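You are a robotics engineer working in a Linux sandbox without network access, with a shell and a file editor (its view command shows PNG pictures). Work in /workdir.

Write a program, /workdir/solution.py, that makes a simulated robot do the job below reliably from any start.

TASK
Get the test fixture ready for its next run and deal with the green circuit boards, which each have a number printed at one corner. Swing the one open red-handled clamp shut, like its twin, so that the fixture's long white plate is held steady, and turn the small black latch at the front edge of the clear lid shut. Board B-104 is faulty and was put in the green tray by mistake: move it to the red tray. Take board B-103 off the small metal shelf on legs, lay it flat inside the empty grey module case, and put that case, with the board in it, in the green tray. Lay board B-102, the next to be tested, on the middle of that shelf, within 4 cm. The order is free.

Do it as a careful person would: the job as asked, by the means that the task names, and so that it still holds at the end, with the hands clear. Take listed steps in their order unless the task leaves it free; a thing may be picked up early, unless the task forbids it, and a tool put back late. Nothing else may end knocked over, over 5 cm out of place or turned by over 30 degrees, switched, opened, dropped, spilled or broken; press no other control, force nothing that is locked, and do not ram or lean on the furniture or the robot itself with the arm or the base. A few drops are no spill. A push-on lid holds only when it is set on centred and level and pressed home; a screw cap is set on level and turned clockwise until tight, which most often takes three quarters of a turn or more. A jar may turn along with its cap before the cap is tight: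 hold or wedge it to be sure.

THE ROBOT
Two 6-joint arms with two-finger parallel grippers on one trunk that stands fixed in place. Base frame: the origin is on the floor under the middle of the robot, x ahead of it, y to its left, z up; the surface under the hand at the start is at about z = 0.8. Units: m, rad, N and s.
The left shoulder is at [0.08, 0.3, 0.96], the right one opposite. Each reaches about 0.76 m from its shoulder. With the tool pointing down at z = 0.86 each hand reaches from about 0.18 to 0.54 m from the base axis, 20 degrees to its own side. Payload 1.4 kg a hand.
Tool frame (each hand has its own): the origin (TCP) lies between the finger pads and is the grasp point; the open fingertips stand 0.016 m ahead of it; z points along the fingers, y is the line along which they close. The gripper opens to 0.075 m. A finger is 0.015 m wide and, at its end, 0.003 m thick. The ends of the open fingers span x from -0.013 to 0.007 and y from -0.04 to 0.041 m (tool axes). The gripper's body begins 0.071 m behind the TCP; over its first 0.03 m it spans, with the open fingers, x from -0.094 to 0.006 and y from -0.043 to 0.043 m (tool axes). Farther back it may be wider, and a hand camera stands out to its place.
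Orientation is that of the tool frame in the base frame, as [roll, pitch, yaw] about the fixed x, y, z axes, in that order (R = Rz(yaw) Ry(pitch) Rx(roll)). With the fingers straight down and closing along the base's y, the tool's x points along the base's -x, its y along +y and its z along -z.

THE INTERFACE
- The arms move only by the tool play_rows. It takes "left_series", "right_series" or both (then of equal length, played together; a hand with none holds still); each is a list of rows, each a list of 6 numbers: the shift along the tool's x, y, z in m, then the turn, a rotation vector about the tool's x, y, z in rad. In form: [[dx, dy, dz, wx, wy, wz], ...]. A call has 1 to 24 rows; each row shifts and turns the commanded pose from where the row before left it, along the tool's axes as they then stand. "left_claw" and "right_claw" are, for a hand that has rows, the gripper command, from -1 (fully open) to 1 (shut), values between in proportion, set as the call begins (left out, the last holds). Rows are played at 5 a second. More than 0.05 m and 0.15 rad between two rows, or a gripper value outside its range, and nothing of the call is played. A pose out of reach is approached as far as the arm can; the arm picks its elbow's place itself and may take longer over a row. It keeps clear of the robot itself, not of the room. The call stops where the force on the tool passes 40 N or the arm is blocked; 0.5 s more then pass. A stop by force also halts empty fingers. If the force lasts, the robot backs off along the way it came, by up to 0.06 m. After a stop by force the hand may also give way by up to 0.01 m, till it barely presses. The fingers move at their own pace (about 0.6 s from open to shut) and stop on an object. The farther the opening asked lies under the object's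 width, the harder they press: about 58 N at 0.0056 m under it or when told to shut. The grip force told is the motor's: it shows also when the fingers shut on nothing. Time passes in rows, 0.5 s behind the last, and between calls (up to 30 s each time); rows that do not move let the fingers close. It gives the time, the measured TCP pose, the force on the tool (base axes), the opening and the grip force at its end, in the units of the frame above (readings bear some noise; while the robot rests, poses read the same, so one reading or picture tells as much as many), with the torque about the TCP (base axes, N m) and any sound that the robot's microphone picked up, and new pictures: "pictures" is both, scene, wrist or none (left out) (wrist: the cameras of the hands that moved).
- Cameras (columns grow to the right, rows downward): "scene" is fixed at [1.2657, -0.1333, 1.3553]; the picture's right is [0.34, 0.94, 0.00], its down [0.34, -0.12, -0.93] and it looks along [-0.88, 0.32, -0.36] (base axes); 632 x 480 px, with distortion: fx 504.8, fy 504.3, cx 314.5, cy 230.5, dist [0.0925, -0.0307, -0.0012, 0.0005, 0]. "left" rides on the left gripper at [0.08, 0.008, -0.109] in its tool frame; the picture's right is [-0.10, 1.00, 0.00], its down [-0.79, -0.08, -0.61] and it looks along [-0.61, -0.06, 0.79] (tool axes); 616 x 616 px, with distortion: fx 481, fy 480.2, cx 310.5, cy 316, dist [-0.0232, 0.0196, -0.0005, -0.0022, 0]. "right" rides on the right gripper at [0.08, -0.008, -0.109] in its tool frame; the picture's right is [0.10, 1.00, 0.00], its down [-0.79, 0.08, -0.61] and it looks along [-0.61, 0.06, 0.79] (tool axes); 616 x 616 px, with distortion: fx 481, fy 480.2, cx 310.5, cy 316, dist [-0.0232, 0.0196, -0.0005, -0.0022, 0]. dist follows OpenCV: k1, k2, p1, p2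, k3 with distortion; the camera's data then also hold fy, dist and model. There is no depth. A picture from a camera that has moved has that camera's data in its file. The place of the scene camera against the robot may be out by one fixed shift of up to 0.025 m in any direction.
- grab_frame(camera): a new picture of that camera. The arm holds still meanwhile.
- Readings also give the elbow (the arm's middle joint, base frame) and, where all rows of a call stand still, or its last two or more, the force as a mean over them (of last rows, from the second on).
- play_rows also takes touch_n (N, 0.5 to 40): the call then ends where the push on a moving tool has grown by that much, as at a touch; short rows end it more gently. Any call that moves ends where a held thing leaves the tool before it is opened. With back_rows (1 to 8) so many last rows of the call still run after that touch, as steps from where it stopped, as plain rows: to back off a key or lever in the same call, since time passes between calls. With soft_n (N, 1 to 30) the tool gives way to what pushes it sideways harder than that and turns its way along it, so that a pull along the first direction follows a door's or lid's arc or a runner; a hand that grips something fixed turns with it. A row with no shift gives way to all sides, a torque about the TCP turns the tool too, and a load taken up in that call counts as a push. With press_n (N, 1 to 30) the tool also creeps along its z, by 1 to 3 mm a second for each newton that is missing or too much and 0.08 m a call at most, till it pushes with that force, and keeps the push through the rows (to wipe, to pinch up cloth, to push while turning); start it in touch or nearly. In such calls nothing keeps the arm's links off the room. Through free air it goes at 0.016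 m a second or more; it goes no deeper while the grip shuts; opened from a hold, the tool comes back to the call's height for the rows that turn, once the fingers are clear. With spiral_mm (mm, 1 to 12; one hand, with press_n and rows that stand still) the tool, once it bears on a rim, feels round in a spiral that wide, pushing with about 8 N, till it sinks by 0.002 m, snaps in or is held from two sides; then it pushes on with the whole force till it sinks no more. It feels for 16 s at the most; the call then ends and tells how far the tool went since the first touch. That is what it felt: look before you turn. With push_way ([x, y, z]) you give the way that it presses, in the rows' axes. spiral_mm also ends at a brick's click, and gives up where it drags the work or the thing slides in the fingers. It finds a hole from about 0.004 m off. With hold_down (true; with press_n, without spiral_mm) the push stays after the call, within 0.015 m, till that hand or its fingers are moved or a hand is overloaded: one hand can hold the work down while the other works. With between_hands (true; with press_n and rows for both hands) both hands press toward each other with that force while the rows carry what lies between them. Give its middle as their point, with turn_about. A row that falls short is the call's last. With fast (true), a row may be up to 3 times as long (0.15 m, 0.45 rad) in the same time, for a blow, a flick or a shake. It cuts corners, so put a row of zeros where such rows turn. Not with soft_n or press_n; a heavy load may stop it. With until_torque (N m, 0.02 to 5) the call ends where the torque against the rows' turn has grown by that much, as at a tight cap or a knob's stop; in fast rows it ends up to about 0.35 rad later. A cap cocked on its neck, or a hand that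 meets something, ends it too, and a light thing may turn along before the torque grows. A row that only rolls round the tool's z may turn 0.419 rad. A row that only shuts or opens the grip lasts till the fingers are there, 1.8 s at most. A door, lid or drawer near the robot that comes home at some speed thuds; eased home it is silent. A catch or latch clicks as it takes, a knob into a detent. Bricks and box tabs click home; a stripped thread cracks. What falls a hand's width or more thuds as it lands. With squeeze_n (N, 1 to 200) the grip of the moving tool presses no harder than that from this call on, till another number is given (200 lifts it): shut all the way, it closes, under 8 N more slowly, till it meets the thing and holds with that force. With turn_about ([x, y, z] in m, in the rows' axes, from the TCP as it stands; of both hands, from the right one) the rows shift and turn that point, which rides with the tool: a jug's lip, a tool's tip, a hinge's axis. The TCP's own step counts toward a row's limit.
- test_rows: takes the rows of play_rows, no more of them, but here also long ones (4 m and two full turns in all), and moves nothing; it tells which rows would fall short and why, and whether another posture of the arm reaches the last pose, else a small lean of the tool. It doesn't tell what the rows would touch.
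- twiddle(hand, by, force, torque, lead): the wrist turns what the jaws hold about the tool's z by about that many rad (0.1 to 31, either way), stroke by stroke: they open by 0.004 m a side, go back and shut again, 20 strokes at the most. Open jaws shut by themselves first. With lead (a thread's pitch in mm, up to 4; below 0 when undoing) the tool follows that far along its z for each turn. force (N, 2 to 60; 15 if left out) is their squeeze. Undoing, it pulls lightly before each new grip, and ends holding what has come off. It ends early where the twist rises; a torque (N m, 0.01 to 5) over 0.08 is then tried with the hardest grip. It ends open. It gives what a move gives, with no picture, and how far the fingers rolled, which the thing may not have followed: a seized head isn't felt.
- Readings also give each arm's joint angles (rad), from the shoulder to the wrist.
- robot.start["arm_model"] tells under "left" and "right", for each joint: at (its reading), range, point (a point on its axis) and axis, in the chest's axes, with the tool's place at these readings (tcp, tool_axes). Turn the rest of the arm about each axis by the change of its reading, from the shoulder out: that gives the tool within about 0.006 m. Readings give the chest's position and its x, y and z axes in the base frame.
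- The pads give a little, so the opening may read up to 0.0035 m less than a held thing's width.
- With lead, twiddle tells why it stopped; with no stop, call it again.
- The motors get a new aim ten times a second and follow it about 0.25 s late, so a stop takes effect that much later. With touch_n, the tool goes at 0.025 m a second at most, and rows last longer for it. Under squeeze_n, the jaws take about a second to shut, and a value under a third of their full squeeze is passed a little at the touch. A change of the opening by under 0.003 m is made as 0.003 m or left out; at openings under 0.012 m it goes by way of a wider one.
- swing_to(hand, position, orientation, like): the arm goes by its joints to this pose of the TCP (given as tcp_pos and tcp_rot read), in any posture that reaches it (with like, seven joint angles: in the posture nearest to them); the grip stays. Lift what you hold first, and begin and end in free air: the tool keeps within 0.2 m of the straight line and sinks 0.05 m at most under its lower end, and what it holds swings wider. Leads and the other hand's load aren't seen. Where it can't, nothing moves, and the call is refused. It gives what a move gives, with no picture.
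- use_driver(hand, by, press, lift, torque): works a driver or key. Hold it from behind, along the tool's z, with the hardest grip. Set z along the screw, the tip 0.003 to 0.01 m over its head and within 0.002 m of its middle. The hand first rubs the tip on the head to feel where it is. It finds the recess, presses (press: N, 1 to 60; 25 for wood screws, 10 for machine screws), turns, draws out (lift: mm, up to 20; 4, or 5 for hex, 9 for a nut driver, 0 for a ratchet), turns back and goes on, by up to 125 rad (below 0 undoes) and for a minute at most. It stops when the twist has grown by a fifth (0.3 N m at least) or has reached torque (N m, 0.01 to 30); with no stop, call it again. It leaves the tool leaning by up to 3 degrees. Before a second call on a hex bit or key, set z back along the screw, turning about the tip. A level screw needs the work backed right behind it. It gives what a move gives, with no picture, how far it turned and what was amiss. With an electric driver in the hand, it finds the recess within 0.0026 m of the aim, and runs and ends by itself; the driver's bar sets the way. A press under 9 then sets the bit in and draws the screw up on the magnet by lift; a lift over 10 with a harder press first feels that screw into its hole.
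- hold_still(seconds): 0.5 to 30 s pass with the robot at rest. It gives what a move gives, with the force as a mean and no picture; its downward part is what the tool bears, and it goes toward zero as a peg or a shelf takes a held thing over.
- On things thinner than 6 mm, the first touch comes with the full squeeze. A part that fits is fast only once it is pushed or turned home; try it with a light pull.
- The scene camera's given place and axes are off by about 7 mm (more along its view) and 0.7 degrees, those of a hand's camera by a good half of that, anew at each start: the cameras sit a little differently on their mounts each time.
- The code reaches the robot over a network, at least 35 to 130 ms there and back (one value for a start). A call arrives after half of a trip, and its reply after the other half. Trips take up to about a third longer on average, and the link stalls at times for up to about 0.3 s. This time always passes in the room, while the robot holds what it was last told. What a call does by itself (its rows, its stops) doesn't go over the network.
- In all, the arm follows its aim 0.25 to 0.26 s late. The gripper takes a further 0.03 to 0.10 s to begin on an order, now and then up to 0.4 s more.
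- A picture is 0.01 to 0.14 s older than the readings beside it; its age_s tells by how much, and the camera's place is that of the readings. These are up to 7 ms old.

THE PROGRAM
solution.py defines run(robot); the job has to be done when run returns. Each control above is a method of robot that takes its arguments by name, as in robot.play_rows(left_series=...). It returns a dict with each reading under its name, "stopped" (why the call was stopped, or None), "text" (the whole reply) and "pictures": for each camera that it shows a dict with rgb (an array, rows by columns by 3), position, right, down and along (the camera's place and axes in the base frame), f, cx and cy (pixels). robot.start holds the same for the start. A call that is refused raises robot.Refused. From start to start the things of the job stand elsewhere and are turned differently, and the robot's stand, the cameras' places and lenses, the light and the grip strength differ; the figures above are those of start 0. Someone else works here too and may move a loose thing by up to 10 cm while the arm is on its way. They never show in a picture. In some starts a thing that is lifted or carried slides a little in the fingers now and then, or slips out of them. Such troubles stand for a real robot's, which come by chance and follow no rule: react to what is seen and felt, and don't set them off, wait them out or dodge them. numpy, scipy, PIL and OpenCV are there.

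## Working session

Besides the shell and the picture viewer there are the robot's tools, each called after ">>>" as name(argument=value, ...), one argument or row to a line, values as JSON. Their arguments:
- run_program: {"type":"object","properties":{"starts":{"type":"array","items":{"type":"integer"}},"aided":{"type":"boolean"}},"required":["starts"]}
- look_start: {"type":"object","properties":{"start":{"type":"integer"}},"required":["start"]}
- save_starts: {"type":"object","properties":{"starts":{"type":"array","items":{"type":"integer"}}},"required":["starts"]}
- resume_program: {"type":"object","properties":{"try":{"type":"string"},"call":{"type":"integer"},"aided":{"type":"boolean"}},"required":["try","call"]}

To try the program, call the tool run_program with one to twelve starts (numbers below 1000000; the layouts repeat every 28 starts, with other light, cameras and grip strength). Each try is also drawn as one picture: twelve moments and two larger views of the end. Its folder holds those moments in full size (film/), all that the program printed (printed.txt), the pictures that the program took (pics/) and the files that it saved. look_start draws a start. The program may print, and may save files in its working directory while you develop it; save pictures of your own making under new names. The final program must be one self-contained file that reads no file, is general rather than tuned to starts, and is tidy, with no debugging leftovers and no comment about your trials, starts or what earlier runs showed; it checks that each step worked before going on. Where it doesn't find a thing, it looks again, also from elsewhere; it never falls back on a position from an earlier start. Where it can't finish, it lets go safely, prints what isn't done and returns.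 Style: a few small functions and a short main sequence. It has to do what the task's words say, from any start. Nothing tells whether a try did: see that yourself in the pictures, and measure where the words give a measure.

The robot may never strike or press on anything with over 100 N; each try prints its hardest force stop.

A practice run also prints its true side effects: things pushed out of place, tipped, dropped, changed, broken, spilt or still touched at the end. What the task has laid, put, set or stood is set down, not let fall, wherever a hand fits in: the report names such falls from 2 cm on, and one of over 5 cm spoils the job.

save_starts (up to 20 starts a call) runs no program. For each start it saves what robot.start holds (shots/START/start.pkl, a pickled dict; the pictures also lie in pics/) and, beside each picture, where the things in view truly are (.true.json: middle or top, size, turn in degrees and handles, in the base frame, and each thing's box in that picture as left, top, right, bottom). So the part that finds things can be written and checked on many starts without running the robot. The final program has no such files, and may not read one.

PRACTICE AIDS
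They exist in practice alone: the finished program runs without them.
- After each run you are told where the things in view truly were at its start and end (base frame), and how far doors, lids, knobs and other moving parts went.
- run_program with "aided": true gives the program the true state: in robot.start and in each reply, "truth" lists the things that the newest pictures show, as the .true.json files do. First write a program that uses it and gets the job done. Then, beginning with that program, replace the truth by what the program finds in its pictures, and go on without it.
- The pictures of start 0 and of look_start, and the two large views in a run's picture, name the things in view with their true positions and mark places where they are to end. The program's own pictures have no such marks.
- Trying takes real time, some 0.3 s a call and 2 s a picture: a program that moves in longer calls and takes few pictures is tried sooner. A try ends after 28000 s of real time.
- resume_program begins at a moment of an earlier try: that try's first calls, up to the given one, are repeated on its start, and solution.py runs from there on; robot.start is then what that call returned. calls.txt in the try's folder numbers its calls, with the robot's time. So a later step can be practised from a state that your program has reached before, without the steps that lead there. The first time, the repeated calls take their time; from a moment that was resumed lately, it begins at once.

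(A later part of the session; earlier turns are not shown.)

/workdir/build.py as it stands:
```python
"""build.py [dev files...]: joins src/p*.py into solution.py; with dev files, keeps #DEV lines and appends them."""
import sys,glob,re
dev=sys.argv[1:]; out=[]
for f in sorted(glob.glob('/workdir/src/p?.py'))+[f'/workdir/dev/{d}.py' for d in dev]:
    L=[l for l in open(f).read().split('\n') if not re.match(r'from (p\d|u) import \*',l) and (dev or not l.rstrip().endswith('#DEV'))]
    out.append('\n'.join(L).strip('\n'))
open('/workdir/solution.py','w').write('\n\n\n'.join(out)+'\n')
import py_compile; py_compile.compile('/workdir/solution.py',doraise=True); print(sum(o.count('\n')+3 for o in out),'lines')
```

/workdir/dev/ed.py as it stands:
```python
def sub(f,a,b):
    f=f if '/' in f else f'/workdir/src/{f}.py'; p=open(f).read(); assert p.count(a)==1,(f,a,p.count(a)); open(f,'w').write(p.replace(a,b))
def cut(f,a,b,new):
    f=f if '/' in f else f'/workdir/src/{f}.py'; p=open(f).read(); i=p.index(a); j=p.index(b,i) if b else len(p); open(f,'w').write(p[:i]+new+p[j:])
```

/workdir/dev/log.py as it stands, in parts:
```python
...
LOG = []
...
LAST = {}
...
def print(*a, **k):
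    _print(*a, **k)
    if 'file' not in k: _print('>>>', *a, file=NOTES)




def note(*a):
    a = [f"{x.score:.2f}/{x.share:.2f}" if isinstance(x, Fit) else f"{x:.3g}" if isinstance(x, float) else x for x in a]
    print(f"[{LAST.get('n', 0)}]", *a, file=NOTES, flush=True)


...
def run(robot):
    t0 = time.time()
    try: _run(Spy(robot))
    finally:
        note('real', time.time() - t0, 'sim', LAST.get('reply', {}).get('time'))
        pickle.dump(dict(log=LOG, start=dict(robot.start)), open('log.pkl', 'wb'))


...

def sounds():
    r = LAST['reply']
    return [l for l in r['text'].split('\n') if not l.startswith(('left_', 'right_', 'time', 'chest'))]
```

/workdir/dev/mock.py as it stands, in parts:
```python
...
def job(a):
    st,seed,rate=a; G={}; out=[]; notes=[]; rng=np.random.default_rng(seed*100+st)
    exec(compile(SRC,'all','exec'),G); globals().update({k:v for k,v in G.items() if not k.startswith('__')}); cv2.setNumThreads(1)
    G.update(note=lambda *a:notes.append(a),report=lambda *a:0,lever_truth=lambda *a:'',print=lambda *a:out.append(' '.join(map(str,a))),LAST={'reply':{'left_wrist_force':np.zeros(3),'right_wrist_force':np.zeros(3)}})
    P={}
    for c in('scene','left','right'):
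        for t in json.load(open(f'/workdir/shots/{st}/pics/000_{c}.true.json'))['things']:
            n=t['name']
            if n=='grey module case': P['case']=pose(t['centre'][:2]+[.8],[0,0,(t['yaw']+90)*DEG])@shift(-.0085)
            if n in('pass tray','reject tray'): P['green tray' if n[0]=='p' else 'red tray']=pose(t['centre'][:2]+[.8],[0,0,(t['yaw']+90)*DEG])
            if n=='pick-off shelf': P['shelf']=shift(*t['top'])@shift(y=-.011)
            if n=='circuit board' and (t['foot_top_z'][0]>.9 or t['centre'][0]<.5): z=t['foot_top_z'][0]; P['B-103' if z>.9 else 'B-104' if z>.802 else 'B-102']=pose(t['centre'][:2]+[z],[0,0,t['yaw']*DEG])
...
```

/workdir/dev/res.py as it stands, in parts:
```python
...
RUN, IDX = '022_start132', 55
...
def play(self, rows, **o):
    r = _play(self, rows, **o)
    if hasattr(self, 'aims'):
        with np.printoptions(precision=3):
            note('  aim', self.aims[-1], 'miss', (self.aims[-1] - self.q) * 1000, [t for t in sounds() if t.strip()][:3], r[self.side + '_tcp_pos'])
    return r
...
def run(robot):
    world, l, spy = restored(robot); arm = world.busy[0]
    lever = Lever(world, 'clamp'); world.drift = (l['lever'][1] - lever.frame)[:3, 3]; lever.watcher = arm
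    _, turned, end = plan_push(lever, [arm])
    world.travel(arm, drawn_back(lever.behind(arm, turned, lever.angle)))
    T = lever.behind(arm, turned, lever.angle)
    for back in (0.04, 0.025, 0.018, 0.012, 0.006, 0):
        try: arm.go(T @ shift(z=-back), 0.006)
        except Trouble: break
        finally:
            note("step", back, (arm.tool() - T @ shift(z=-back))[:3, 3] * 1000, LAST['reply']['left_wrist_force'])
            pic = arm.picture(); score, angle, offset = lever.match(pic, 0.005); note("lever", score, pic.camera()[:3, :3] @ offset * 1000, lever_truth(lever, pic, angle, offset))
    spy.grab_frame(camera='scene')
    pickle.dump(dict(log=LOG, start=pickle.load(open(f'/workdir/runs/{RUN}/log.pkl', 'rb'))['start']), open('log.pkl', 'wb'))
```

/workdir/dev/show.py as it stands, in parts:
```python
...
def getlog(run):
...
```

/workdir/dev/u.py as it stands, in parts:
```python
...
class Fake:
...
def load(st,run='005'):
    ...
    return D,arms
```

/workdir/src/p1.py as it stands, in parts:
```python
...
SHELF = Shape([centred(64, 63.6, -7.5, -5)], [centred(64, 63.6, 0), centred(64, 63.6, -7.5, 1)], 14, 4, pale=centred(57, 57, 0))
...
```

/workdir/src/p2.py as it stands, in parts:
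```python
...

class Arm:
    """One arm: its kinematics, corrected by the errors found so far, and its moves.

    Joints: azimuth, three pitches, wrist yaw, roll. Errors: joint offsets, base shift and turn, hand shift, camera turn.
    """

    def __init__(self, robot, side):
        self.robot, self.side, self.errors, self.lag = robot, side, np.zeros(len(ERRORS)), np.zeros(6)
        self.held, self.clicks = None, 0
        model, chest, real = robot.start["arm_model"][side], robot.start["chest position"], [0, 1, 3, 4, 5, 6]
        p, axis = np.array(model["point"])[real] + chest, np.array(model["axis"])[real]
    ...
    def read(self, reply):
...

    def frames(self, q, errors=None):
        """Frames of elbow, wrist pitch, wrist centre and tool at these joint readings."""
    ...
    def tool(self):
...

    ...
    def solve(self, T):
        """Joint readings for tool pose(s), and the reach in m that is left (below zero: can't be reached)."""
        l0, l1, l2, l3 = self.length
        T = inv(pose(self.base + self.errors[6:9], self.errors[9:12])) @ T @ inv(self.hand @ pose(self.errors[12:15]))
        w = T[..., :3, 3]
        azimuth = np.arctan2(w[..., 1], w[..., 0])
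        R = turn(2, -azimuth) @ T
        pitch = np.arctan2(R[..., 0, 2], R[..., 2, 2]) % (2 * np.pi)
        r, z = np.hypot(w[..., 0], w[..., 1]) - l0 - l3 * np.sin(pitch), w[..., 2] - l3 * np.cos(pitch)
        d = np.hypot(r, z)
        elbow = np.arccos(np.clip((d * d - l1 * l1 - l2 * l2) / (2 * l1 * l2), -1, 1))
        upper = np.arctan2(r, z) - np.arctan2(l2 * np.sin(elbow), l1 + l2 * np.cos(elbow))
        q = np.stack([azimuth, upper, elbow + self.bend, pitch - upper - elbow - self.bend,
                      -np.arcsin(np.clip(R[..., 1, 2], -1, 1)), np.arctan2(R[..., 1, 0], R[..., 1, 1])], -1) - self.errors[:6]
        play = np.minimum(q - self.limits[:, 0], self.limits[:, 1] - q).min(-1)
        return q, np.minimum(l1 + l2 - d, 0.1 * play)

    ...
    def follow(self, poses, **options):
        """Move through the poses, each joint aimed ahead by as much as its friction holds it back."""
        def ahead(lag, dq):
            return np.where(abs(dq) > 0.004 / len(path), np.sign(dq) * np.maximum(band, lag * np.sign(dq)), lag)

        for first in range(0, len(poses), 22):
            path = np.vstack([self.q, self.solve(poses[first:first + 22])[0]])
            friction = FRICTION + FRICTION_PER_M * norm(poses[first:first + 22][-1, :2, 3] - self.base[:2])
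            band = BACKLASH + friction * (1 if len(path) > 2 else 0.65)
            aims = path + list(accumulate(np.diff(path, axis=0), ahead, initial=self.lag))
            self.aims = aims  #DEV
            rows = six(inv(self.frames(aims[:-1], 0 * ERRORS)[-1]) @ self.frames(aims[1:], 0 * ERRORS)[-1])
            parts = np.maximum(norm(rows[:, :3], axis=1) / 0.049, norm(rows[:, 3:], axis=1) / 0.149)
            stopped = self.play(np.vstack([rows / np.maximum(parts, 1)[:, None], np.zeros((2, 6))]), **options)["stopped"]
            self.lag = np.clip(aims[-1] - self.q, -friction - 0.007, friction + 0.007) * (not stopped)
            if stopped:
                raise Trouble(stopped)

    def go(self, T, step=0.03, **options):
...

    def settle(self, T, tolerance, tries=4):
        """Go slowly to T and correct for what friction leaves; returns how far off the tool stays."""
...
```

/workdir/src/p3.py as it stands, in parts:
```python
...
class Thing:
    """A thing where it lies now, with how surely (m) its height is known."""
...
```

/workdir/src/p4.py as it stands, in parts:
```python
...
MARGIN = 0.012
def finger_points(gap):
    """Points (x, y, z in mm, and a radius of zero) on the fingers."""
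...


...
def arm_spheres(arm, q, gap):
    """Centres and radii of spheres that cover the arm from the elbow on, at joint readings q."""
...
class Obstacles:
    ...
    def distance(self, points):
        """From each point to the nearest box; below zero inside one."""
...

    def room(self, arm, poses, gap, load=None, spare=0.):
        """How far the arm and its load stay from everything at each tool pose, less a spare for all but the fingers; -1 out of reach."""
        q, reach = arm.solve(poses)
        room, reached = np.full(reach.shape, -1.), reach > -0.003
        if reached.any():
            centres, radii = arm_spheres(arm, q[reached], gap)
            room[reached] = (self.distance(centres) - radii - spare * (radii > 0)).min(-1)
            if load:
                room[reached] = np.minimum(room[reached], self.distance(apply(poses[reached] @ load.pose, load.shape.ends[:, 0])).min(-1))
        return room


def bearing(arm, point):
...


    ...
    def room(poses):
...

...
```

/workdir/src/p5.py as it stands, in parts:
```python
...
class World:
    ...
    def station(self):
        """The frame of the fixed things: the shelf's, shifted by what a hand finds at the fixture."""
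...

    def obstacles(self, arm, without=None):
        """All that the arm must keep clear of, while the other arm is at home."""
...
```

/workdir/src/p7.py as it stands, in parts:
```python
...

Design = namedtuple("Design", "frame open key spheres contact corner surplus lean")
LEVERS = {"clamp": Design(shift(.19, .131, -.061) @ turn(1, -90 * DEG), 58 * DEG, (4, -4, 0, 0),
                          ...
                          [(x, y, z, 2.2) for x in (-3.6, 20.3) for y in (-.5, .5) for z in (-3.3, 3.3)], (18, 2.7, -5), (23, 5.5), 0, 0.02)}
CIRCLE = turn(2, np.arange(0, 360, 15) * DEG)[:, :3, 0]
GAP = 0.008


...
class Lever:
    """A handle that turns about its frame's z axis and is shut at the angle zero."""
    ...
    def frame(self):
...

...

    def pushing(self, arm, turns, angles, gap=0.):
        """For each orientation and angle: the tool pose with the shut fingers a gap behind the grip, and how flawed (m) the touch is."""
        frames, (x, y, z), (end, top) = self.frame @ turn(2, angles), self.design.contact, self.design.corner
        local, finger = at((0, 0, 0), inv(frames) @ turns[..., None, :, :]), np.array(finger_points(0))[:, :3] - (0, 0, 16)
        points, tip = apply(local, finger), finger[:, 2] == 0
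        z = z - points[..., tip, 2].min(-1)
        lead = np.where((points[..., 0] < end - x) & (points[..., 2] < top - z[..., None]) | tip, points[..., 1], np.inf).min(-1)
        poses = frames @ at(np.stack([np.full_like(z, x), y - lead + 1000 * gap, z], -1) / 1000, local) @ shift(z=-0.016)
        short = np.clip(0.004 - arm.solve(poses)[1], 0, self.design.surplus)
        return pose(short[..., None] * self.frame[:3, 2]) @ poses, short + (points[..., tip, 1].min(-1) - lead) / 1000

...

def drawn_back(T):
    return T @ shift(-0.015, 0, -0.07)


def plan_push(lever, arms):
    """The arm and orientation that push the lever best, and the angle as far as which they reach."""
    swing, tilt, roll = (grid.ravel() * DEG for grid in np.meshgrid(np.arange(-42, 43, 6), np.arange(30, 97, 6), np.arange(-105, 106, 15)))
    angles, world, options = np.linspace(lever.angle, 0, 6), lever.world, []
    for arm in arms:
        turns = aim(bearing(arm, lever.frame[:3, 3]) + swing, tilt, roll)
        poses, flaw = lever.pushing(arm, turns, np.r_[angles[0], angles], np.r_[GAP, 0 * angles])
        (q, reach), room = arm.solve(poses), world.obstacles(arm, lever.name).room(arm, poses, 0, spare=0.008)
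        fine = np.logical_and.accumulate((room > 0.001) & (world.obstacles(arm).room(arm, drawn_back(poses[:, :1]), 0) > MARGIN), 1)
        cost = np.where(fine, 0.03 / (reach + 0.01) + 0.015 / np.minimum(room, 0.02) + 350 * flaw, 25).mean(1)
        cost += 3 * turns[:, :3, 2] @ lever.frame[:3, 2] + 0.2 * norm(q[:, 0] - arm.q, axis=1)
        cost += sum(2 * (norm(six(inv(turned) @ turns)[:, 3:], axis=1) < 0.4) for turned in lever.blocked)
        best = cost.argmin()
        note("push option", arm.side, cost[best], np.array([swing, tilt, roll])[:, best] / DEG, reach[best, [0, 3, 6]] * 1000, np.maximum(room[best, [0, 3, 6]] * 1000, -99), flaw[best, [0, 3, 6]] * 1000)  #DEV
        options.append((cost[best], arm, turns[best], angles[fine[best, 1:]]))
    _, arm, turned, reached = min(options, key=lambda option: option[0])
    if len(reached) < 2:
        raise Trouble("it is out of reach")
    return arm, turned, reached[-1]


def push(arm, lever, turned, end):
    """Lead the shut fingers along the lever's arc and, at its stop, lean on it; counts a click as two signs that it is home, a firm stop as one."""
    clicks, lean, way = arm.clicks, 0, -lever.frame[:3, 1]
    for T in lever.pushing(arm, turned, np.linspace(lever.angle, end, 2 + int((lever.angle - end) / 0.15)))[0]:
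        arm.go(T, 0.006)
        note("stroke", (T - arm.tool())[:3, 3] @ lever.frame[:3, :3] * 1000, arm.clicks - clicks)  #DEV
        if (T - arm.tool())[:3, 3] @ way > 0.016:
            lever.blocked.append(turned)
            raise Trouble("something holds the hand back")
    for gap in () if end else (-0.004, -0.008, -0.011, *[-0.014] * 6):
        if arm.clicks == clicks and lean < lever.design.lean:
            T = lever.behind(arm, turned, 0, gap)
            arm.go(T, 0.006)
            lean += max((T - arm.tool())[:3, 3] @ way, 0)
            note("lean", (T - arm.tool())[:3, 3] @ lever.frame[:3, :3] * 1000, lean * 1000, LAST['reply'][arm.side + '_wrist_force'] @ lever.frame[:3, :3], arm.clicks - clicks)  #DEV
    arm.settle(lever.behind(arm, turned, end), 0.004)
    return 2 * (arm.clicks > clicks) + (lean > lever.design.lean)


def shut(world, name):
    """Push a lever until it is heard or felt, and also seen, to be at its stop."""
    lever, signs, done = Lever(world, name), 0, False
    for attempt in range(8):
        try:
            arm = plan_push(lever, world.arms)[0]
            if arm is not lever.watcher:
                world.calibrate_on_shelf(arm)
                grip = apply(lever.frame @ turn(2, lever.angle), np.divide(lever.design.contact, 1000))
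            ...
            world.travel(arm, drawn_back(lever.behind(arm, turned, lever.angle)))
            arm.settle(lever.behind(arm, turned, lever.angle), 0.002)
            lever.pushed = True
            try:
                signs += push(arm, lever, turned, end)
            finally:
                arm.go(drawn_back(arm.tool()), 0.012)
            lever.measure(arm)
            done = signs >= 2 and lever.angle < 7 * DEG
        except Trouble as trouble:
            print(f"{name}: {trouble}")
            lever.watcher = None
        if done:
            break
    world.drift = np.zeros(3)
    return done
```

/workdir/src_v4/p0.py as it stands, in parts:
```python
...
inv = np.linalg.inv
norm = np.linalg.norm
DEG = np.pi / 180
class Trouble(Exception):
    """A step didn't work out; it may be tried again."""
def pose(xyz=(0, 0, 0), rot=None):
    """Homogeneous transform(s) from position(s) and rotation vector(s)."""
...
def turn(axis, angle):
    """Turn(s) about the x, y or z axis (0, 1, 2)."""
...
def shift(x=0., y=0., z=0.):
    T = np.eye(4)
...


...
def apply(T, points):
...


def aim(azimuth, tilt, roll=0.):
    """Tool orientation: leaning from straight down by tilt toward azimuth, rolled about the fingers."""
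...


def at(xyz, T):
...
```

```bash
cd /workdir; cp -r src src_v5; PYTHONPATH=dev python3 - <<'E'
from ed import *
sub('p2',"elbow = np.arccos(np.clip((d * d - l1 * l1 - l2 * l2) / (2 * l1 * l2), -1, 1))","elbow = np.arccos(np.clip((d * d - l1 * l1 - l2 * l2) / (2 * l1 * l2), -1, np.cos(LEAST_BEND)))")
sub('p2',"\n\nclass Arm:","LEAST_BEND, STRETCH = 0.13, np.array([0, -0.5, 1, -0.5, 0, 0])\n\n\nclass Arm:")
sub('p2',"""            self.lag = np.clip(aims[-1] - self.q, -friction - 0.007, friction + 0.007) * (not stopped)
""","""            lag = aims[-1] - self.q
            trace(self, path, aims, stopped)  #DEV
            lag -= STRETCH * (lag - aims[-1] + path[-1])[2] * np.clip(2 - 2.5 * (self.q[2] - self.bend), 0, 1)
            self.lag = np.clip(lag, -friction - 0.007, friction + 0.007) * (not stopped)
""")
cut('p7','Design = namedtuple','CIRCLE =','''Design = namedtuple("Design", "frame open key spheres contact flare corner surplus lean")
LEVERS = {"clamp": Design(shift(.19, .131, -.061) @ turn(1, -90 * DEG), 58 * DEG, (4, -4, 0, 0),
                          [(55, -10.2, 0, 1), (55, 0.2, 0, 1), (55, -5, -4, 1), (55, -5, 4, 1), (84.3, -5, 0, 8.3)],
                          (76, 3.3, -15), 10, (93, 4), 0.017, 0.055),
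          "latch": Design(shift(.0875, -.28, -.021) @ turn(2, np.pi), 90 * DEG, (-0.6, -0.6, -0.6, 1.2),
                          [(x, y, z, 2.2) for x in (-3.6, 20.3) for y in (-.5, .5) for z in (-3.3, 3.3)],
                          (18, 2.7, -5), 0, (23, 5.5), 0, 0.02)}
''')
cut('p7','    def pushing(','def drawn_back','''    def pushing(self, arm, stances, angles, gap=0.):
        """For each stance and angle: the tool pose with the shut fingers a gap behind the grip, and how flawed (m) the touch is.

        A stance is the tool's azimuth, tilt and roll at the stop, and how much less it tilts for each radian that the lever is open.
        """
        (azimuth, tilt, roll, easing), angles = np.moveaxis(stances[..., None], -2, 0), np.array(angles)
        frames, (x, y, z), (end, top) = self.frame @ turn(2, angles), self.design.contact, self.design.corner
        local = at((0, 0, 0), inv(frames) @ aim(azimuth, tilt - easing * angles, roll))
        finger = np.array(finger_points(0))[:, :3] - (0, 0, 16)
        points, tip = apply(local, finger), finger[:, 2] == 0
        x, z = x + self.design.flare * np.sin(angles), z - points[..., tip, 2].min(-1)
        lead = np.where((points[..., 0] < end - x[:, None]) & (points[..., 2] < top - z[..., None]) | tip, points[..., 1], np.inf).min(-1)
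        level = frames[:, :3, 1] * (1, 1, 0)
        behind = pose(level * (gap / (level ** 2).sum(1))[:, None])
        poses = behind @ frames @ at(np.stack([x + 0 * z, y - lead, z], -1) / 1000, local) @ shift(z=-0.016)
        short = np.clip(0.002 - arm.solve(poses)[1], 0, self.design.surplus)
        return pose(short[..., None] * self.frame[:3, 2]) @ poses, short + (points[..., tip, 1].min(-1) - lead) / 1000

    def behind(self, arm, stance, angle, gap=GAP):
        return self.pushing(arm, stance, [angle], gap)[0][0]


''')
cut('p7','def plan_push','def shut','''def plan_push(lever, arms):
    """The arm and stance that push the lever best, and the angle as far as which they reach."""
    grid = np.array(list(product(np.arange(-42, 43, 6) * DEG, np.arange(30, 97, 6) * DEG, np.arange(-105, 106, 15) * DEG, (0, 0.2))))
    angles, world, options = np.linspace(lever.angle, 0, 6), lever.world, []
    for arm in arms:
        stances = grid + (bearing(arm, lever.frame[:3, 3]), 0, 0, 0)
        poses, flaw = lever.pushing(arm, stances, np.r_[angles[0], angles, 0], np.r_[GAP, 0 * angles, -lever.design.surplus / 2])
        (q, reach), room = arm.solve(poses), world.obstacles(arm, lever.name).room(arm, poses, 0, spare=0.012)
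        fine = np.logical_and.accumulate((room > 0.001) & (world.obstacles(arm).room(arm, drawn_back(poses[:, :1]), 0) > MARGIN), 1)
        cost = np.where(fine, 0.03 / (reach + 0.01) + 0.015 / np.minimum(room, 0.02) + 350 * flaw, 25).mean(1)
        cost += 3 * poses[:, -1, :3, 2] @ lever.frame[:3, 2] + 0.2 * norm(q[:, 0] - arm.q, axis=1)
        cost += sum(2 * (norm(stances - stance, axis=1) < 0.4) for stance in lever.blocked)
        best = cost.argmin()
        note("push option", arm.side, cost[best], grid[best] / DEG, reach[best, [0, 3, 6, 7]] * 1000, np.maximum(room[best, [0, 3, 6]] * 1000, -99), flaw[best, [0, 3, 6, 7]] * 1000)  #DEV
        options.append((cost[best], arm, stances[best], angles[fine[best, 1:-1]]))
    _, arm, stance, reached = min(options, key=lambda option: option[0])
    if len(reached) < 2:
        raise Trouble("it is out of reach")
    return arm, stance, reached[-1]


def push(arm, lever, stance, end):
    """Lead the shut fingers along the lever's arc and, at its stop, lean on it; counts a click as two signs that it is home, a firm stop as one."""
    clicks, lean, way = arm.clicks, 0, -lever.frame[:3, 1]
    for T in lever.pushing(arm, stance, np.linspace(lever.angle, end, 2 + int((lever.angle - end) / 0.15)))[0]:
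        arm.go(T, 0.006)
        note("stroke", (T - arm.tool())[:3, 3] @ lever.frame[:3, :3] * 1000, arm.clicks - clicks)  #DEV
        if (T - arm.tool())[:3, 3] @ way > 0.016:
            lever.blocked.append(stance)
            raise Trouble("something holds the hand back")
    for gap in () if end else (-0.004, -0.008, -0.011, *[-0.014] * 6):
        if arm.clicks == clicks and lean < lever.design.lean:
            T = lever.behind(arm, stance, 0, gap)
            arm.go(T, 0.006)
            lean += max((T - arm.tool())[:3, 3] @ way, 0)
            note("lean", (T - arm.tool())[:3, 3] @ lever.frame[:3, :3] * 1000, lean * 1000, LAST['reply'][arm.side + '_wrist_force'] @ lever.frame[:3, :3], arm.clicks - clicks)  #DEV
    arm.settle(lever.behind(arm, stance, end), 0.004)
    return 2 * (arm.clicks > clicks) + (lean > lever.design.lean)


''')
import re
s=open('src/p7.py').read().replace('turned','stance').replace("lever.angle < 7 * DEG","lever.angle < (3 if attempt < 3 else 7) * DEG"); open('src/p7.py','w').write(s)
s=open('dev/log.py').read().replace("def sounds():","TRACE = []\n\n\ndef trace(arm, path, aims, stopped):\n    TRACE.append(dict(n=LAST.get('n'), side=arm.side, path=path, aims=aims, q=arm.q, motors=arm.angles(LAST['reply'][arm.side + '_joint angles']), stopped=stopped, held=bool(arm.held), r=norm(arm.tool()[:2, 3] - arm.base[:2]), text=sounds()))\n\n\ndef sounds():").replace("dict(log=LOG, start","dict(log=LOG, trace=TRACE, start"); open('dev/log.py','w').write(s)
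s=open('dev/mock.py').read().replace("report=lambda *a:0,","report=lambda *a:0,trace=lambda *a:0,"); open('dev/mock.py','w').write(s)
E
grep -n "note\|trace" dev/u.py | head; cat > dev/t64.py <<'E'
from show import *
import p7,time
from p7 import *
np.set_printoptions(precision=1,suppress=True,linewidth=200)
D=getlog('022_start132'); 
p7.note=lambda *a: a[2]<15 and print('   ',a[1],round(a[2],2),*a[3:])
arms=[Arm(Fake(D['start']),s) for s in('left','right')]
class W(World):
    def __init__(s,arms,things): s.arms,s.things,s.drift=arms,things,np.zeros(3)
for dx,dy in((0,0),(0,-.1),(.05,-.15),(0,-.2),(0,-.3),(0,-.4)):
  for ex in (0,.02):
    w=W(arms,{'shelf':Thing(SHELF,shift(.59+dx+ex,.215+dy,.961))})
    for name in sys.argv[1:]:
        t=time.time(); print(dx,dy,ex,name,end='')
        try: print('     end',plan_push(Lever(w,name),arms)[2]/DEG,round(time.time()-t,1))
        except Trouble as e: print(e)
E
./py dev/t64.py clamp
```

```text
0 0 0 clamp    left 0.92 [   0.   78. -105.    0.] [27.8 26.4 24.7 24.4] [12.  22.4 14.9] [6.4 4.2 2.3 2.3]
     end 0.0 1.4
0 0 0.02 clamp    left 1.09 [   0.   78. -105.    0.] [12.1 20.2 24.6 24.3] [12.  22.4 15. ] [6.4 4.2 2.2 2.2]
     end 0.0 0.9
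0 -0.1 0 clamp    left 0.76 [   6.   78. -105.    0.] [25.  23.6 21.9 21.5] [12.2 23.8 16.4] [6.1 3.8 1.7 1.7]
     end 0.0 1.4
0 -0.1 0.02 clamp    left 0.77 [   6.   78. -105.    0.] [24.8 23.5 21.8 21.5] [12.2 23.7 16.3] [6.1 3.8 1.7 1.7]
     end 0.0 1.0
0.05 -0.15 0 clamp    left 2.28 [  12.   78. -105.    0.] [7.8 6.4 2.  2. ] [11.9 22.  14.5] [6.5 4.3 2.8 3.7]
     end 0.0 0.6
0.05 -0.15 0.02 clamp    left 8.6 [  12.   78. -105.    0.] [ 2.   1.9 -1.3 -2.2] [11.9 16.7 14.7] [20.6 19.8 19.5 19.5]
     end 0.0 0.4
0 -0.2 0 clamp    left 0.29 [ -6.   84.  -60.   11.5] [14.9 21.2 28.6 27.8] [15.5 28.1  8. ] [4.7 1.8 0.  0. ]
     end 0.0 1.2
0 -0.2 0.02 clamp    left 0.68 [  12.   78. -105.    0.] [22.  20.6 18.9 18.6] [12.6 25.2 17.6] [5.9 3.5 1.3 1.3]
     end 0.0 0.9
0 -0.3 0 clamp    left 0.83 [  0.   84.  -60.   11.5] [ 9.8 10.  10.2  8.1] [13.1 25.9  9.5] [4.5 1.5 0.  0. ]
     end 0.0 0.9
0 -0.3 0.02 clamp    left 1.86 [  18.    84.  -105.    11.5] [17.3 12.   2.9  1.9] [19.3 27.9  8. ] [9.1 3.4 0.9 2.9]
     end 0.0 0.7
0 -0.4 0 clamp    left 4.32 [-12.   84.  105.   11.5] [ 9.5  1.9  0.6 -0.7] [ 7.7 23.9 14.1] [ 2.8  2.7 14.3 17.1]
     end 0.0 0.8
0 -0.4 0.02 clamp     end 34.800000000000004 0.6
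```

```bash
cd /workdir; cat > dev/t65.py <<'E'
from show import *
import p7,time
from p7 import *
np.set_printoptions(precision=0,suppress=True,linewidth=200)
D=getlog('022_start132'); 
arms=[Arm(Fake(D['start']),s) for s in('left','right')]
class W(World):
    def __init__(s,arms,things): s.arms,s.things,s.drift=arms,things,np.zeros(3)
dx,dy,ai=map(float,sys.argv[1:4]); arm=arms[int(ai)]
w=W(arms,{'shelf':Thing(SHELF,shift(.59+dx,.215+dy,.961))}); lever=Lever(w,'clamp'); lever.design=lever.design._replace(surplus=0); ob=w.obstacles(arm,'clamp')
grid=np.array(list(product(np.arange(-42, 43, 6) * DEG, np.arange(72, 103, 6) * DEG, np.arange(-120, 121, 15) * DEG, (0,))))
st=grid+(bearing(arm, lever.frame[:3, 3]), 0, 0, 0)
for a in (1.01,.5,0):
    P,fl=lever.pushing(arm,st,[a],.008 if a>1 else 0); P=P[:,0]; q,r=arm.solve(P)
    c,rad=arm_spheres(arm,q,0); Pq=arm.frames(q)[-1]; c=c+(P-Pq)[:,None,:3,3]; d=ob.distance(c)-rad; room=d.min(1)
    print('angle',a)
    for need in (0,.008,.013,.02):
        for sg in (-1,1):
            b=np.where((room>need)&(np.sign(grid[:,2])==sg),r-fl[:,0]*.3,-9).argmax(); k=d[b].argmin()
            print('  ',need,grid[b,:3]/DEG,'reach %.0f room %.0f flaw %.0f'%(r[b]*1000,room[b]*1000,fl[b,0]*1000),apply(inv(Pq[b]),c[b,k]-(P-Pq)[b,:3,3])*1000,(c[b,k]-w.station()[:3,3])*1000)
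E
./py dev/t65.py .07 -.15 0; ./py dev/t65.py .02 -.4 0 | tail -9; ./py dev/t65.py .0 -.4 1 | tail -18
```

```text
angle 1.01
   0 [  18.   84. -120.] reach -7 room 4 flaw 5 [-31.  27. -72.] [111. 222. -58.]
   0 [-6. 90. 90.] reach -7 room 6 flaw 6 [-84. -27. -72.] [ 98. 164. -56.]
   0.008 [  18.   84. -105.] reach -7 room 9 flaw 6 [  81.    8. -110.] [ 97. 125.  -3.]
   0.008 [-6. 90. 75.] reach -6 room 13 flaw 7 [ -4. -27. -72.] [115. 237. -55.]
   0.013 [  12.   78. -120.] reach -10 room 16 flaw 6 [-31.  27. -72.] [109. 231. -49.]
   0.013 [-6. 84. 90.] reach -7 room 15 flaw 7 [-84. -27. -72.] [ 96. 166. -47.]
   0.02 [  12.   78. -105.] reach -12 room 24 flaw 7 [ -4.  27. -72.] [112. 216. -38.]
   0.02 [-6. 90. 30.] reach -11 room 20 flaw 10 [ -4. -27. -72.] [112. 224. -42.]
angle 0.5
   0 [ 18.  90. -90.] reach -8 room 2 flaw 5 [  81.    8. -110.] [95. 80. -5.]
   0 [-12.  90.  90.] reach -7 room 8 flaw 5 [-84. -27. -72.] [ 92. 133. -24.]
   0.008 [  18.   90. -105.] reach -8 room 14 flaw 4 [  81.    8. -110.] [95. 80. 17.]
   0.008 [-12.  90.  90.] reach -7 room 8 flaw 5 [-84. -27. -72.] [ 92. 133. -24.]
   0.013 [  18.   90. -105.] reach -8 room 14 flaw 4 [  81.    8. -110.] [95. 80. 17.]
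   0.013 [-12.  96.  60.] reach -8 room 31 flaw 4 [-84. -27. -72.] [ 90. 130.  13.]
   0.02 [  18.   84. -105.] reach -9 room 23 flaw 4 [  81.    8. -110.] [97. 81. 29.]
   0.02 [-12.  96.  60.] reach -8 room 31 flaw 4 [-84. -27. -72.] [ 90. 130.  13.]
angle 0
   0 [ 18.  90. -90.] reach -12 room 8 flaw 3 [  81.    8. -110.] [95. 41.  7.]
   0 [-12.  96.  60.] reach -11 room 20 flaw 3 [-31. -27. -72.] [108. 135.  -2.]
   0.008 [  12.   90. -105.] reach -12 room 11 flaw 2 [  81.    8. -110.] [86. 54. 28.]
   0.008 [-12.  96.  60.] reach -11 room 20 flaw 3 [-31. -27. -72.] [108. 135.  -2.]
   0.013 [  12.   84. -120.] reach -12 room 17 flaw 4 [ -4.  27. -72.] [115. 127.  -1.]
   0.013 [-12.  96.  60.] reach -11 room 20 flaw 3 [-31. -27. -72.] [108. 135.  -2.]
   0.02 [   6.   84. -120.] reach -14 room 21 flaw 2 [-84.  27. -72.] [112. 205. -41.]
   0.02 [-12.  96.  60.] reach -11 room 20 flaw 3 [-31. -27. -72.] [108. 135.  -2.]
angle 0
   0 [ 12.  96. -60.] reach -31 room 5 flaw 0 [  81.    8. -110.] [ 71. 105. -45.]
   0 [-12.  90. 105.] reach -29 room 11 flaw 0 [-84. -27. -72.] [ 86. 134. -33.]
   0.008 [  12.   90. -105.] reach -31 room 16 flaw 0 [  81.    8. -110.] [63. 92. 28.]
   0.008 [-12.  90. 105.] reach -29 room 11 flaw 0 [-84. -27. -72.] [ 86. 134. -33.]
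   0.013 [  12.   90. -105.] reach -31 room 16 flaw 0 [  81.    8. -110.] [63. 92. 28.]
   0.013 [-12.  96.  60.] reach -29 room 36 flaw 0 [-57. -27. -72.] [ 93. 143.  11.]
   0.02 [  12.   84. -120.] reach -31 room 21 flaw 0 [-84.  27. -72.] [126. 221. -41.]
   0.02 [-12.  96.  60.] reach -29 room 36 flaw 0 [-57. -27. -72.] [ 93. 143.  11.]
angle 0.5
   0 [   0.   84. -120.] reach -2 room 2 flaw 5 [ -32.   10. -281.] [-87. 107.  10.]
   0 [-24.  90.  75.] reach -5 room 4 flaw 11 [-104.  -14. -265.] [-84. 110.  13.]
   0.008 [   0.   84. -105.] reach -5 room 8 flaw 6 [ -29.    7. -281.] [-86. 112.  19.]
   0.008 [-24.  90.  60.] reach -7 room 10 flaw 11 [ -98.  -30. -264.] [-84. 113.  23.]
   0.013 [  0.  84. -90.] reach -7 room 14 flaw 7 [ -27.    4. -281.] [-86. 115.  29.]
   0.013 [-24.  84.  75.] reach -9 room 15 flaw 12 [-103.  -17. -265.] [-82. 111.  38.]
   0.02 [   0.   78. -105.] reach -10 room 21 flaw 9 [ -30.   13. -280.] [-84. 115.  43.]
   0.02 [-30.  90.  60.] reach -13 room 22 flaw 7 [-108.  -36. -256.] [-85. 126.  25.]
angle 0
   0 [   6.   78. -105.] reach 10 room 5 flaw 8 [ -47.   -1. -240.] [-47.  83.  57.]
   0 [-12.  90.  30.] reach 8 room 1 flaw 12 [ -54.  -17. -238.] [-43.  80.  53.]
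   0.008 [ 12.  78. -90.] reach 9 room 9 flaw 10 [  79.   -7. -109.] [138.  20.  47.]
   0.008 [-24.  84.  75.] reach 5 room 8 flaw 11 [ -79.   -7. -231.] [-46.  96.  54.]
   0.013 [  6.  78. -90.] reach 7 room 16 flaw 8 [ -47.   -0. -240.] [-45.  85.  68.]
   0.013 [-18.  78.  90.] reach 5 room 16 flaw 12 [ -70.    2. -236.] [-40.  79.  69.]
   0.02 [  0.  78. -90.] reach 2 room 21 flaw 6 [ -4.  27. -72.] [114. 120.   7.]
   0.02 [-18.  84.  45.] reach 0 room 23 flaw 12 [ -64.  -19. -235.] [-41.  90.  73.]
```

```bash
cd /workdir; PYTHONPATH=dev python3 - <<'E'
from ed import *
sub('p7',"room(arm, poses, 0, spare=0.012)","room(arm, SAG @ poses, 0, spare=0.005)")
sub('p7',"GAP = 0.008\n","GAP, SAG = 0.008, shift(z=-0.008)\n")
sub('p7',"0.017, 0.055","0.015, 0.055")
sub('p7',"(0, 0.2))))","(0, 0.1, 0.2))))")
sub('p7',"0.015 / np.minimum(room, 0.02)","0.02 / np.minimum(room, 0.02)")
E
./py dev/t64.py clamp latch | paste - - | sed 's/  */ /g; s/\[ /[/g'
```

```text
0 0 0 clamp left 1.24 [-6. 78. -105. 11.5] [3.7 20.2 27.5 27.3] [27.4 40.5 20. ] [10.5 3.9 0.5 0.5]	 end 0.0 2.3
0 0 0 latchit is out of reach	0 0 0.02 clamp left 1.51 [0. 78. -105. 0.] [12.1 20.2 24.6 24.4] [11. 24.7 15.7] [6.4 4.2 2.2 2.2]
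 end 0.0 1.6	0 0 0.02 latchit is out of reach
0 -0.1 0 clamp left 0.8 [-12. 84. -60. 11.5] [4.9 17.2 31.9 32.4] [19.9 32.7 11.7] [6.4 2.7 0. 0. ]	 end 0.0 2.0
0 -0.1 0 latchit is out of reach	0 -0.1 0.02 clamp left 1.15 [6. 78. -105. 0.] [24.8 23.5 21.8 21.5] [11.2 26.1 17.2] [6.1 3.8 1.7 1.7]
 end 0.0 1.7	0 -0.1 0.02 latchit is out of reach
0.05 -0.15 0 clamp left 2.71 [12. 78. -105. 0.] [7.8 6.4 2. 2. ] [10.9 24.2 15.1] [6.5 4.3 2.8 3.6]	 end 0.0 1.0
0.05 -0.15 0 latchit is out of reach	0.05 -0.15 0.02 clamp left 9.48 [12. 84. -105. 5.7] [2. 2. 1.7 0.8] [10.6 15.4 5.1] [20.4 17.3 17.5 17.5]
 end 0.0 0.7	0.05 -0.15 0.02 latchit is out of reach
0 -0.2 0 clamp left 0.29 [-6. 84. -60. 11.5] [14.9 21.2 28.6 27.9] [18.2 31.6 13.5] [4.7 1.8 0. 0. ]	 end 0.0 1.8
0 -0.2 0 latchit is out of reach	0 -0.2 0.02 clamp left 1.02 [12. 78. -105. 0.] [22. 20.6 18.9 18.7] [11.6 27.7 18.7] [5.9 3.5 1.3 1.3]
 end 0.0 1.5	0 -0.2 0.02 latchit is out of reach
0 -0.3 0 clamp left 0.85 [0. 84. -60. 11.5] [9.8 10. 10.2 8.3] [15.8 29.2 15. ] [4.5 1.5 0. 0. ]	 end 0.0 1.4
0 -0.3 0 latchit is out of reach	0 -0.3 0.02 clamp left 2.1 [-18. 84. 90. 11.5] [10.6 8.6 3.3 2. ] [15.7 21.5 10.9] [4.2 2.6 0.1 1. ]
 end 0.0 1.0	0 -0.3 0.02 latchit is out of reach
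0 -0.4 0 clamp left 4.66 [-12. 84. 105. 11.5] [9.5 1.9 0.6 -2. ] [7.1 23. 20.1] [2.8 2.7 14.3 15.1]	 end 0.0 1.1
0 -0.4 0 latchit is out of reach	0 -0.4 0.02 clamp end 34.800000000000004 0.8
0 -0.4 0.02 latchit is out of reach	
```

```bash
cd /workdir; PYTHONPATH=dev python3 - <<'E'
from ed import *
sub('p7',"room(arm, SAG @ poses, 0, spare=0.005)","room(arm, poses, 0, sag=0.008)")
sub('p7',"GAP, SAG = 0.008, shift(z=-0.008)\n","GAP = 0.008\n")
sub('p4',"load=None, spare=0.):","load=None, sag=0.):")
sub('p4',"less a spare for all but the fingers;","if all but the fingers sag;")
sub('p4',"(self.distance(centres) - radii - spare * (radii > 0)).min(-1)","(self.distance(centres - np.outer(radii > 0, (0, 0, sag))) - radii - 0.6 * sag * (radii > 0)).min(-1)")
E
cat > dev/t66.py <<'E'
from show import *
import p7,time
from p7 import *
np.set_printoptions(precision=0,suppress=True,linewidth=200)
D=getlog('022_start132'); 
arms=[Arm(Fake(D['start']),s) for s in('left','right')]
class W(World):
    def __init__(s,arms,things): s.arms,s.things,s.drift=arms,things,np.zeros(3)
dx,dy,ai=map(float,sys.argv[1:4]); arm=arms[int(ai)]
w=W(arms,{'shelf':Thing(SHELF,shift(.59+dx,.215+dy,.961))}); lever=Lever(w,'clamp'); ob=w.obstacles(arm,'clamp')
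for g in [(-12,96,60,.2),(-12,90,75,.1),(-6,90,75,.1),(-12,96,75,.2),(-12,90,90,.1),(-6,96,45,.1),(12,84,-105,.1),(18,90,-105,.2)]:
    st=np.array(g)*(DEG,DEG,DEG,1)+(bearing(arm, lever.frame[:3, 3]), 0, 0, 0); angles=np.linspace(lever.angle,0,6)
    P,fl=lever.pushing(arm, st, np.r_[angles[0], angles, 0], np.r_[GAP, 0 * angles, -lever.design.surplus / 2])
    print(g,arm.solve(P)[1]*1000,ob.room(arm,P,0,sag=.008)*1000,fl*1000,w.obstacles(arm).room(arm, drawn_back(P[:1]), 0)*1000)
E
./py dev/t66.py .07 -.15 0
```

```text
(-12, 96, 60, 0.2) [2. 2. 2. 2. 2. 2. 2. 2.] [ 2.  6. 17. 27. 28. 19. 11.  5.] [22. 22. 19. 17. 16. 15. 16. 17.] [-8.]
(-12, 90, 75, 0.1) [2. 2. 2. 2. 2. 2. 2. 2.] [ 5.  6. 16. 17. 15. 13.  7.  0.] [19. 18. 18. 17. 17. 17. 18. 19.] [-15.]
(-6, 90, 75, 0.1) [2. 2. 2. 2. 2. 2. 2. 1.] [ 4.  2. 11.  7.  8.  7.  2. -3.] [19. 19. 19. 19. 19. 19. 21. 21.] [6.]
(-12, 96, 75, 0.2) [2. 2. 2. 2. 2. 2. 2. 2.] [ 5.  5. 14. 15.  9.  7. -1. -2.] [18. 18. 17. 15. 15. 15. 18. 18.] [-15.]
(-12, 90, 90, 0.1) [2. 2. 2. 2. 2. 2. 2. 2.] [ 2.  2. 14. 14.  4. -2. -4. -7.] [16. 16. 15. 15. 15. 16. 17. 18.] [-15.]
(-6, 96, 45, 0.1) [2. 2. 2. 2. 2. 2. 2. 2.] [ 1. -1. 16. 24. 20. 12.  0. -3.] [21. 21. 17. 17. 18. 18. 19. 20.] [17.]
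(12, 84, -105, 0.1) [2. 2. 2. 2. 2. 2. 2. 1.] [11.  5. 17. 16. 10.  6.  5.  3.] [20. 20. 19. 17. 16. 16. 17. 17.] [26.]
(18, 90, -105, 0.2) [2. 2. 2. 2. 2. 2. 2. 2.] [ 6.  3. 11.  9.  4.  1. -3. -9.] [18. 18. 17. 15. 15. 15. 18. 19.] [42.]
```

```bash
cd /workdir; ./py dev/t64.py clamp latch | paste - - | sed 's/  */ /g; s/\[ /[/g' | cut -c1-140; python3 - <<'E'
s=open('/workdir/dev/res.py').read()
a=s.index("    lever = Lever(world, 'clamp'); world.drift")
s=s[:a]+'''    try: print(shut(world, 'clamp'))
    finally: pickle.dump(dict(log=LOG, trace=TRACE, start=pickle.load(open(f'/workdir/runs/{RUN}/log.pkl', 'rb'))['start']), open('log.pkl', 'wb'))
'''
s=s.replace("    if hasattr(self, 'aims'):","    if 0:")
open('/workdir/dev/res.py','w').write(s)
E
python3 build.py log res
```

```text
0 0 0 clamp left 1.24 [-6. 78. -105. 11.5] [3.7 20.2 27.5 27.3] [27.6 40.7 20.2] [10.5 3.9 0.5 0.5]	 end 0.0 2.2
0 0 0 latch right 1.58 [30. 60. -15. 0.] [19.5 39.9 50.2 50.2] [5. 16.6 27.7] [3.1 0.3 0. 0. ]	 end 0.0 3.8
0 0 0.02 clamp left 1.49 [0. 78. -105. 0.] [12.1 20.2 24.6 24.4] [11.2 24.9 15.9] [6.4 4.2 2.2 2.2]	 end 0.0 1.5
0 0 0.02 latch right 1.85 [30. 66. -15. 0.] [21.9 42.4 52.9 52.9] [5. 16.4 27.8] [3.3 0.3 0. 0. ]	 end 0.0 2.8
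0 -0.1 0 clamp left 0.79 [-12. 84. -60. 11.5] [4.9 17.2 31.9 32.4] [20.1 32.9 11.9] [6.4 2.7 0. 0. ]	 end 0.0 2.0
0 -0.1 0 latch right 1.45 [36. 60. -15. 0.] [31.6 52.1 64.8 64.8] [5. 16.7 27.6] [3.2 0.5 0. 0. ]	 end 0.0 3.5
0 -0.1 0.02 clamp left 1.13 [6. 78. -105. 0.] [24.8 23.5 21.8 21.5] [11.4 26.3 17.4] [6.1 3.8 1.7 1.7]	 end 0.0 1.6
0 -0.1 0.02 latch right 1.73 [36. 60. -15. 0.] [13.3 34. 46.8 46.8] [5. 16.7 27.6] [3.3 0.6 0. 0. ]	 end 0.0 3.1
0.05 -0.15 0 clamp left 2.69 [12. 78. -105. 0.] [7.8 6.4 2. 2. ] [11.1 24.4 15.3] [6.5 4.3 2.8 3.6]	 end 0.0 1.1
0.05 -0.15 0 latch right 2.39 [30. 66. -30. 0.] [29.6 53. 66.8 66.8] [5. 16.4 27.9] [7.3 0.4 0. 0. ]	 end 0.0 2.5
0.05 -0.15 0.02 clamp left 9.35 [12. 84. -105. 5.7] [2. 2. 1.7 0.8] [10.8 15.6 5.3] [20.4 17.3 17.5 17.5]	 end 0.0 0.7
0.05 -0.15 0.02 latch right 2.69 [30. 66. -30. 0.] [10.7 34.1 47.9 47.9] [5. 16.4 27.9] [7.4 0.4 0. 0. ]	 end 0.0 2.2
0 -0.2 0 clamp left 0.28 [-6. 84. -60. 11.5] [14.9 21.2 28.6 27.9] [18.4 31.8 13.7] [4.7 1.8 0. 0. ]	 end 0.0 1.9
0 -0.2 0 latch right 1.63 [42. 54. -15. 0.] [7.6 27.7 42.1 42.1] [5. 17.1 27.3] [3.2 0.9 0. 0. ]	 end 0.0 3.3
0 -0.2 0.02 clamp left 1.01 [12. 78. -105. 0.] [22. 20.6 18.9 18.7] [11.8 27.9 18.9] [5.9 3.5 1.3 1.3]	 end 0.0 1.5
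0 -0.2 0.02 latch right 2.02 [36. 60. -30. 0.] [30.7 53.1 67.7 67.7] [5. 16.5 27.8] [6.9 0.2 0. 0. ]	 end 0.0 3.2
0 -0.3 0 clamp left 0.85 [0. 84. -60. 11.5] [9.8 10. 10.2 8.3] [16. 29.4 15.2] [4.5 1.5 0. 0. ]	 end 0.0 1.6
0 -0.3 0 latch right 2.07 [36. 54. -30. 0.] [23.4 42.9 60.9 60.9] [5. 15.3 27.2] [7.2 4. 0. 0. ]	 end 0.0 3.4
0 -0.3 0.02 clamp left 2.08 [-18. 84. 90. 11.5] [10.6 8.6 3.3 2. ] [15.9 21.7 11.1] [4.2 2.6 0.1 1. ]	 end 0.0 1.2
0 -0.3 0.02 latch right 2.37 [36. 60. -30. 0.] [25.8 45.2 63.7 63.7] [5. 15. 27.4] [7.5 4. 0. 0. ]	 end 0.0 3.0
0 -0.4 0 clamp left 4.63 [-12. 84. 105. 11.5] [9.5 1.9 0.6 -2. ] [7.3 23.2 20.7] [2.8 2.7 14.3 15.1]	 end 0.0 1.3
0 -0.4 0 latch right 2.74 [36. 54. -45. 0.] [16.2 33.6 52.2 52.2] [5. 15.1 28.9] [7.5 4.3 1.8 1.8]	 end 0.0 3.0
0 -0.4 0.02 clamp end 34.800000000000004 0.8	0 -0.4 0.02 latch right 3.35 [36. 66. -45. 5.7] [8.5 37.8 74.8 74.8] [5. 14.9 27.5] [7.7 4.3 0.
 end 0.0 2.8	
1446 lines
```

```bash
cd /workdir; PYTHONPATH=dev python3 - <<'E'
from ed import *
sub('p7',"0.03 / (reach + 0.01) +","0.08 / (reach.clip(0) + 0.008) +")
sub('p7',"+ 350 * flaw, 25)","+ 350 * flaw, 35)")
E
sed -i 's/a\[2\]<15/a[2]<22/' dev/t64.py; ./py dev/t64.py clamp | paste - - | sed 's/  */ /g; s/\[ /[/g' | cut -c1-120; python3 build.py log res
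```

```text
0 0 0 clamp left 2.83 [0. 78. -105. 0.] [27.8 26.4 24.7 24.4] [11.2 24.8 15.8] [6.4 4.2 2.3 2.3]	 end 0.0 2.3
0 0 0.02 clamp left 3.37 [0. 78. -105. 0.] [12.1 20.2 24.6 24.4] [11.2 24.9 15.9] [6.4 4.2 2.2 2.2]	 end 0.0 1.7
0 -0.1 0 clamp left 2.32 [-24. 78. 90. 5.7] [26.4 31.5 37.6 38. ] [22.5 33.4 11.7] [5. 4. 1.7 1.7]	 end 0.0 2.2
0 -0.1 0.02 clamp left 2.79 [6. 78. -105. 0.] [24.8 23.5 21.8 21.5] [11.4 26.3 17.4] [6.1 3.8 1.7 1.7]	 end 0.0 1.7
0.05 -0.15 0 clamp left 6.46 [12. 84. -105. 5.7] [7.9 8.6 6.6 5.7] [10.8 20.8 8.6] [6.4 4. 2.4 2.4]	 end 0.0 1.1
0.05 -0.15 0.02 clamp left 14.99 [12. 84. -105. 5.7] [2. 2. 1.7 0.8] [10.8 15.6 5.3] [20.4 17.3 17.5 17.5]	 end 0.0 0.7
0 -0.2 0 clamp left 2.02 [-18. 78. 90. 5.7] [32.1 36.3 40.5 39.2] [22.8 36.5 12.7] [4.8 3.8 1.4 1.4]	 end 0.0 2.1
0 -0.2 0.02 clamp left 2.85 [12. 78. -105. 0.] [22. 20.6 18.9 18.7] [11.8 27.9 18.9] [5.9 3.5 1.3 1.3]	 end 0.0 1.7
0 -0.3 0 clamp left 2.6 [-18. 84. 90. 11.5] [29.8 27.7 22.2 20. ] [14.7 20.7 11.7] [4.2 2.5 0. 0. ]	 end 0.0 1.7
0 -0.3 0.02 clamp left 5.53 [18. 84. -105. 11.5] [17.3 12. 2.9 1.9] [18.6 30.5 7.9] [9.1 3.4 0.9 2.6]	 end 0.0 1.3
0 -0.4 0 clamp left 9.9 [-12. 84. 105. 11.5] [9.5 1.9 0.6 -2. ] [7.3 23.2 20.7] [2.8 2.7 14.3 15.1]	 end 0.0 1.3
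0 -0.4 0.02 clamp end 34.800000000000004 0.9	
1446 lines
```

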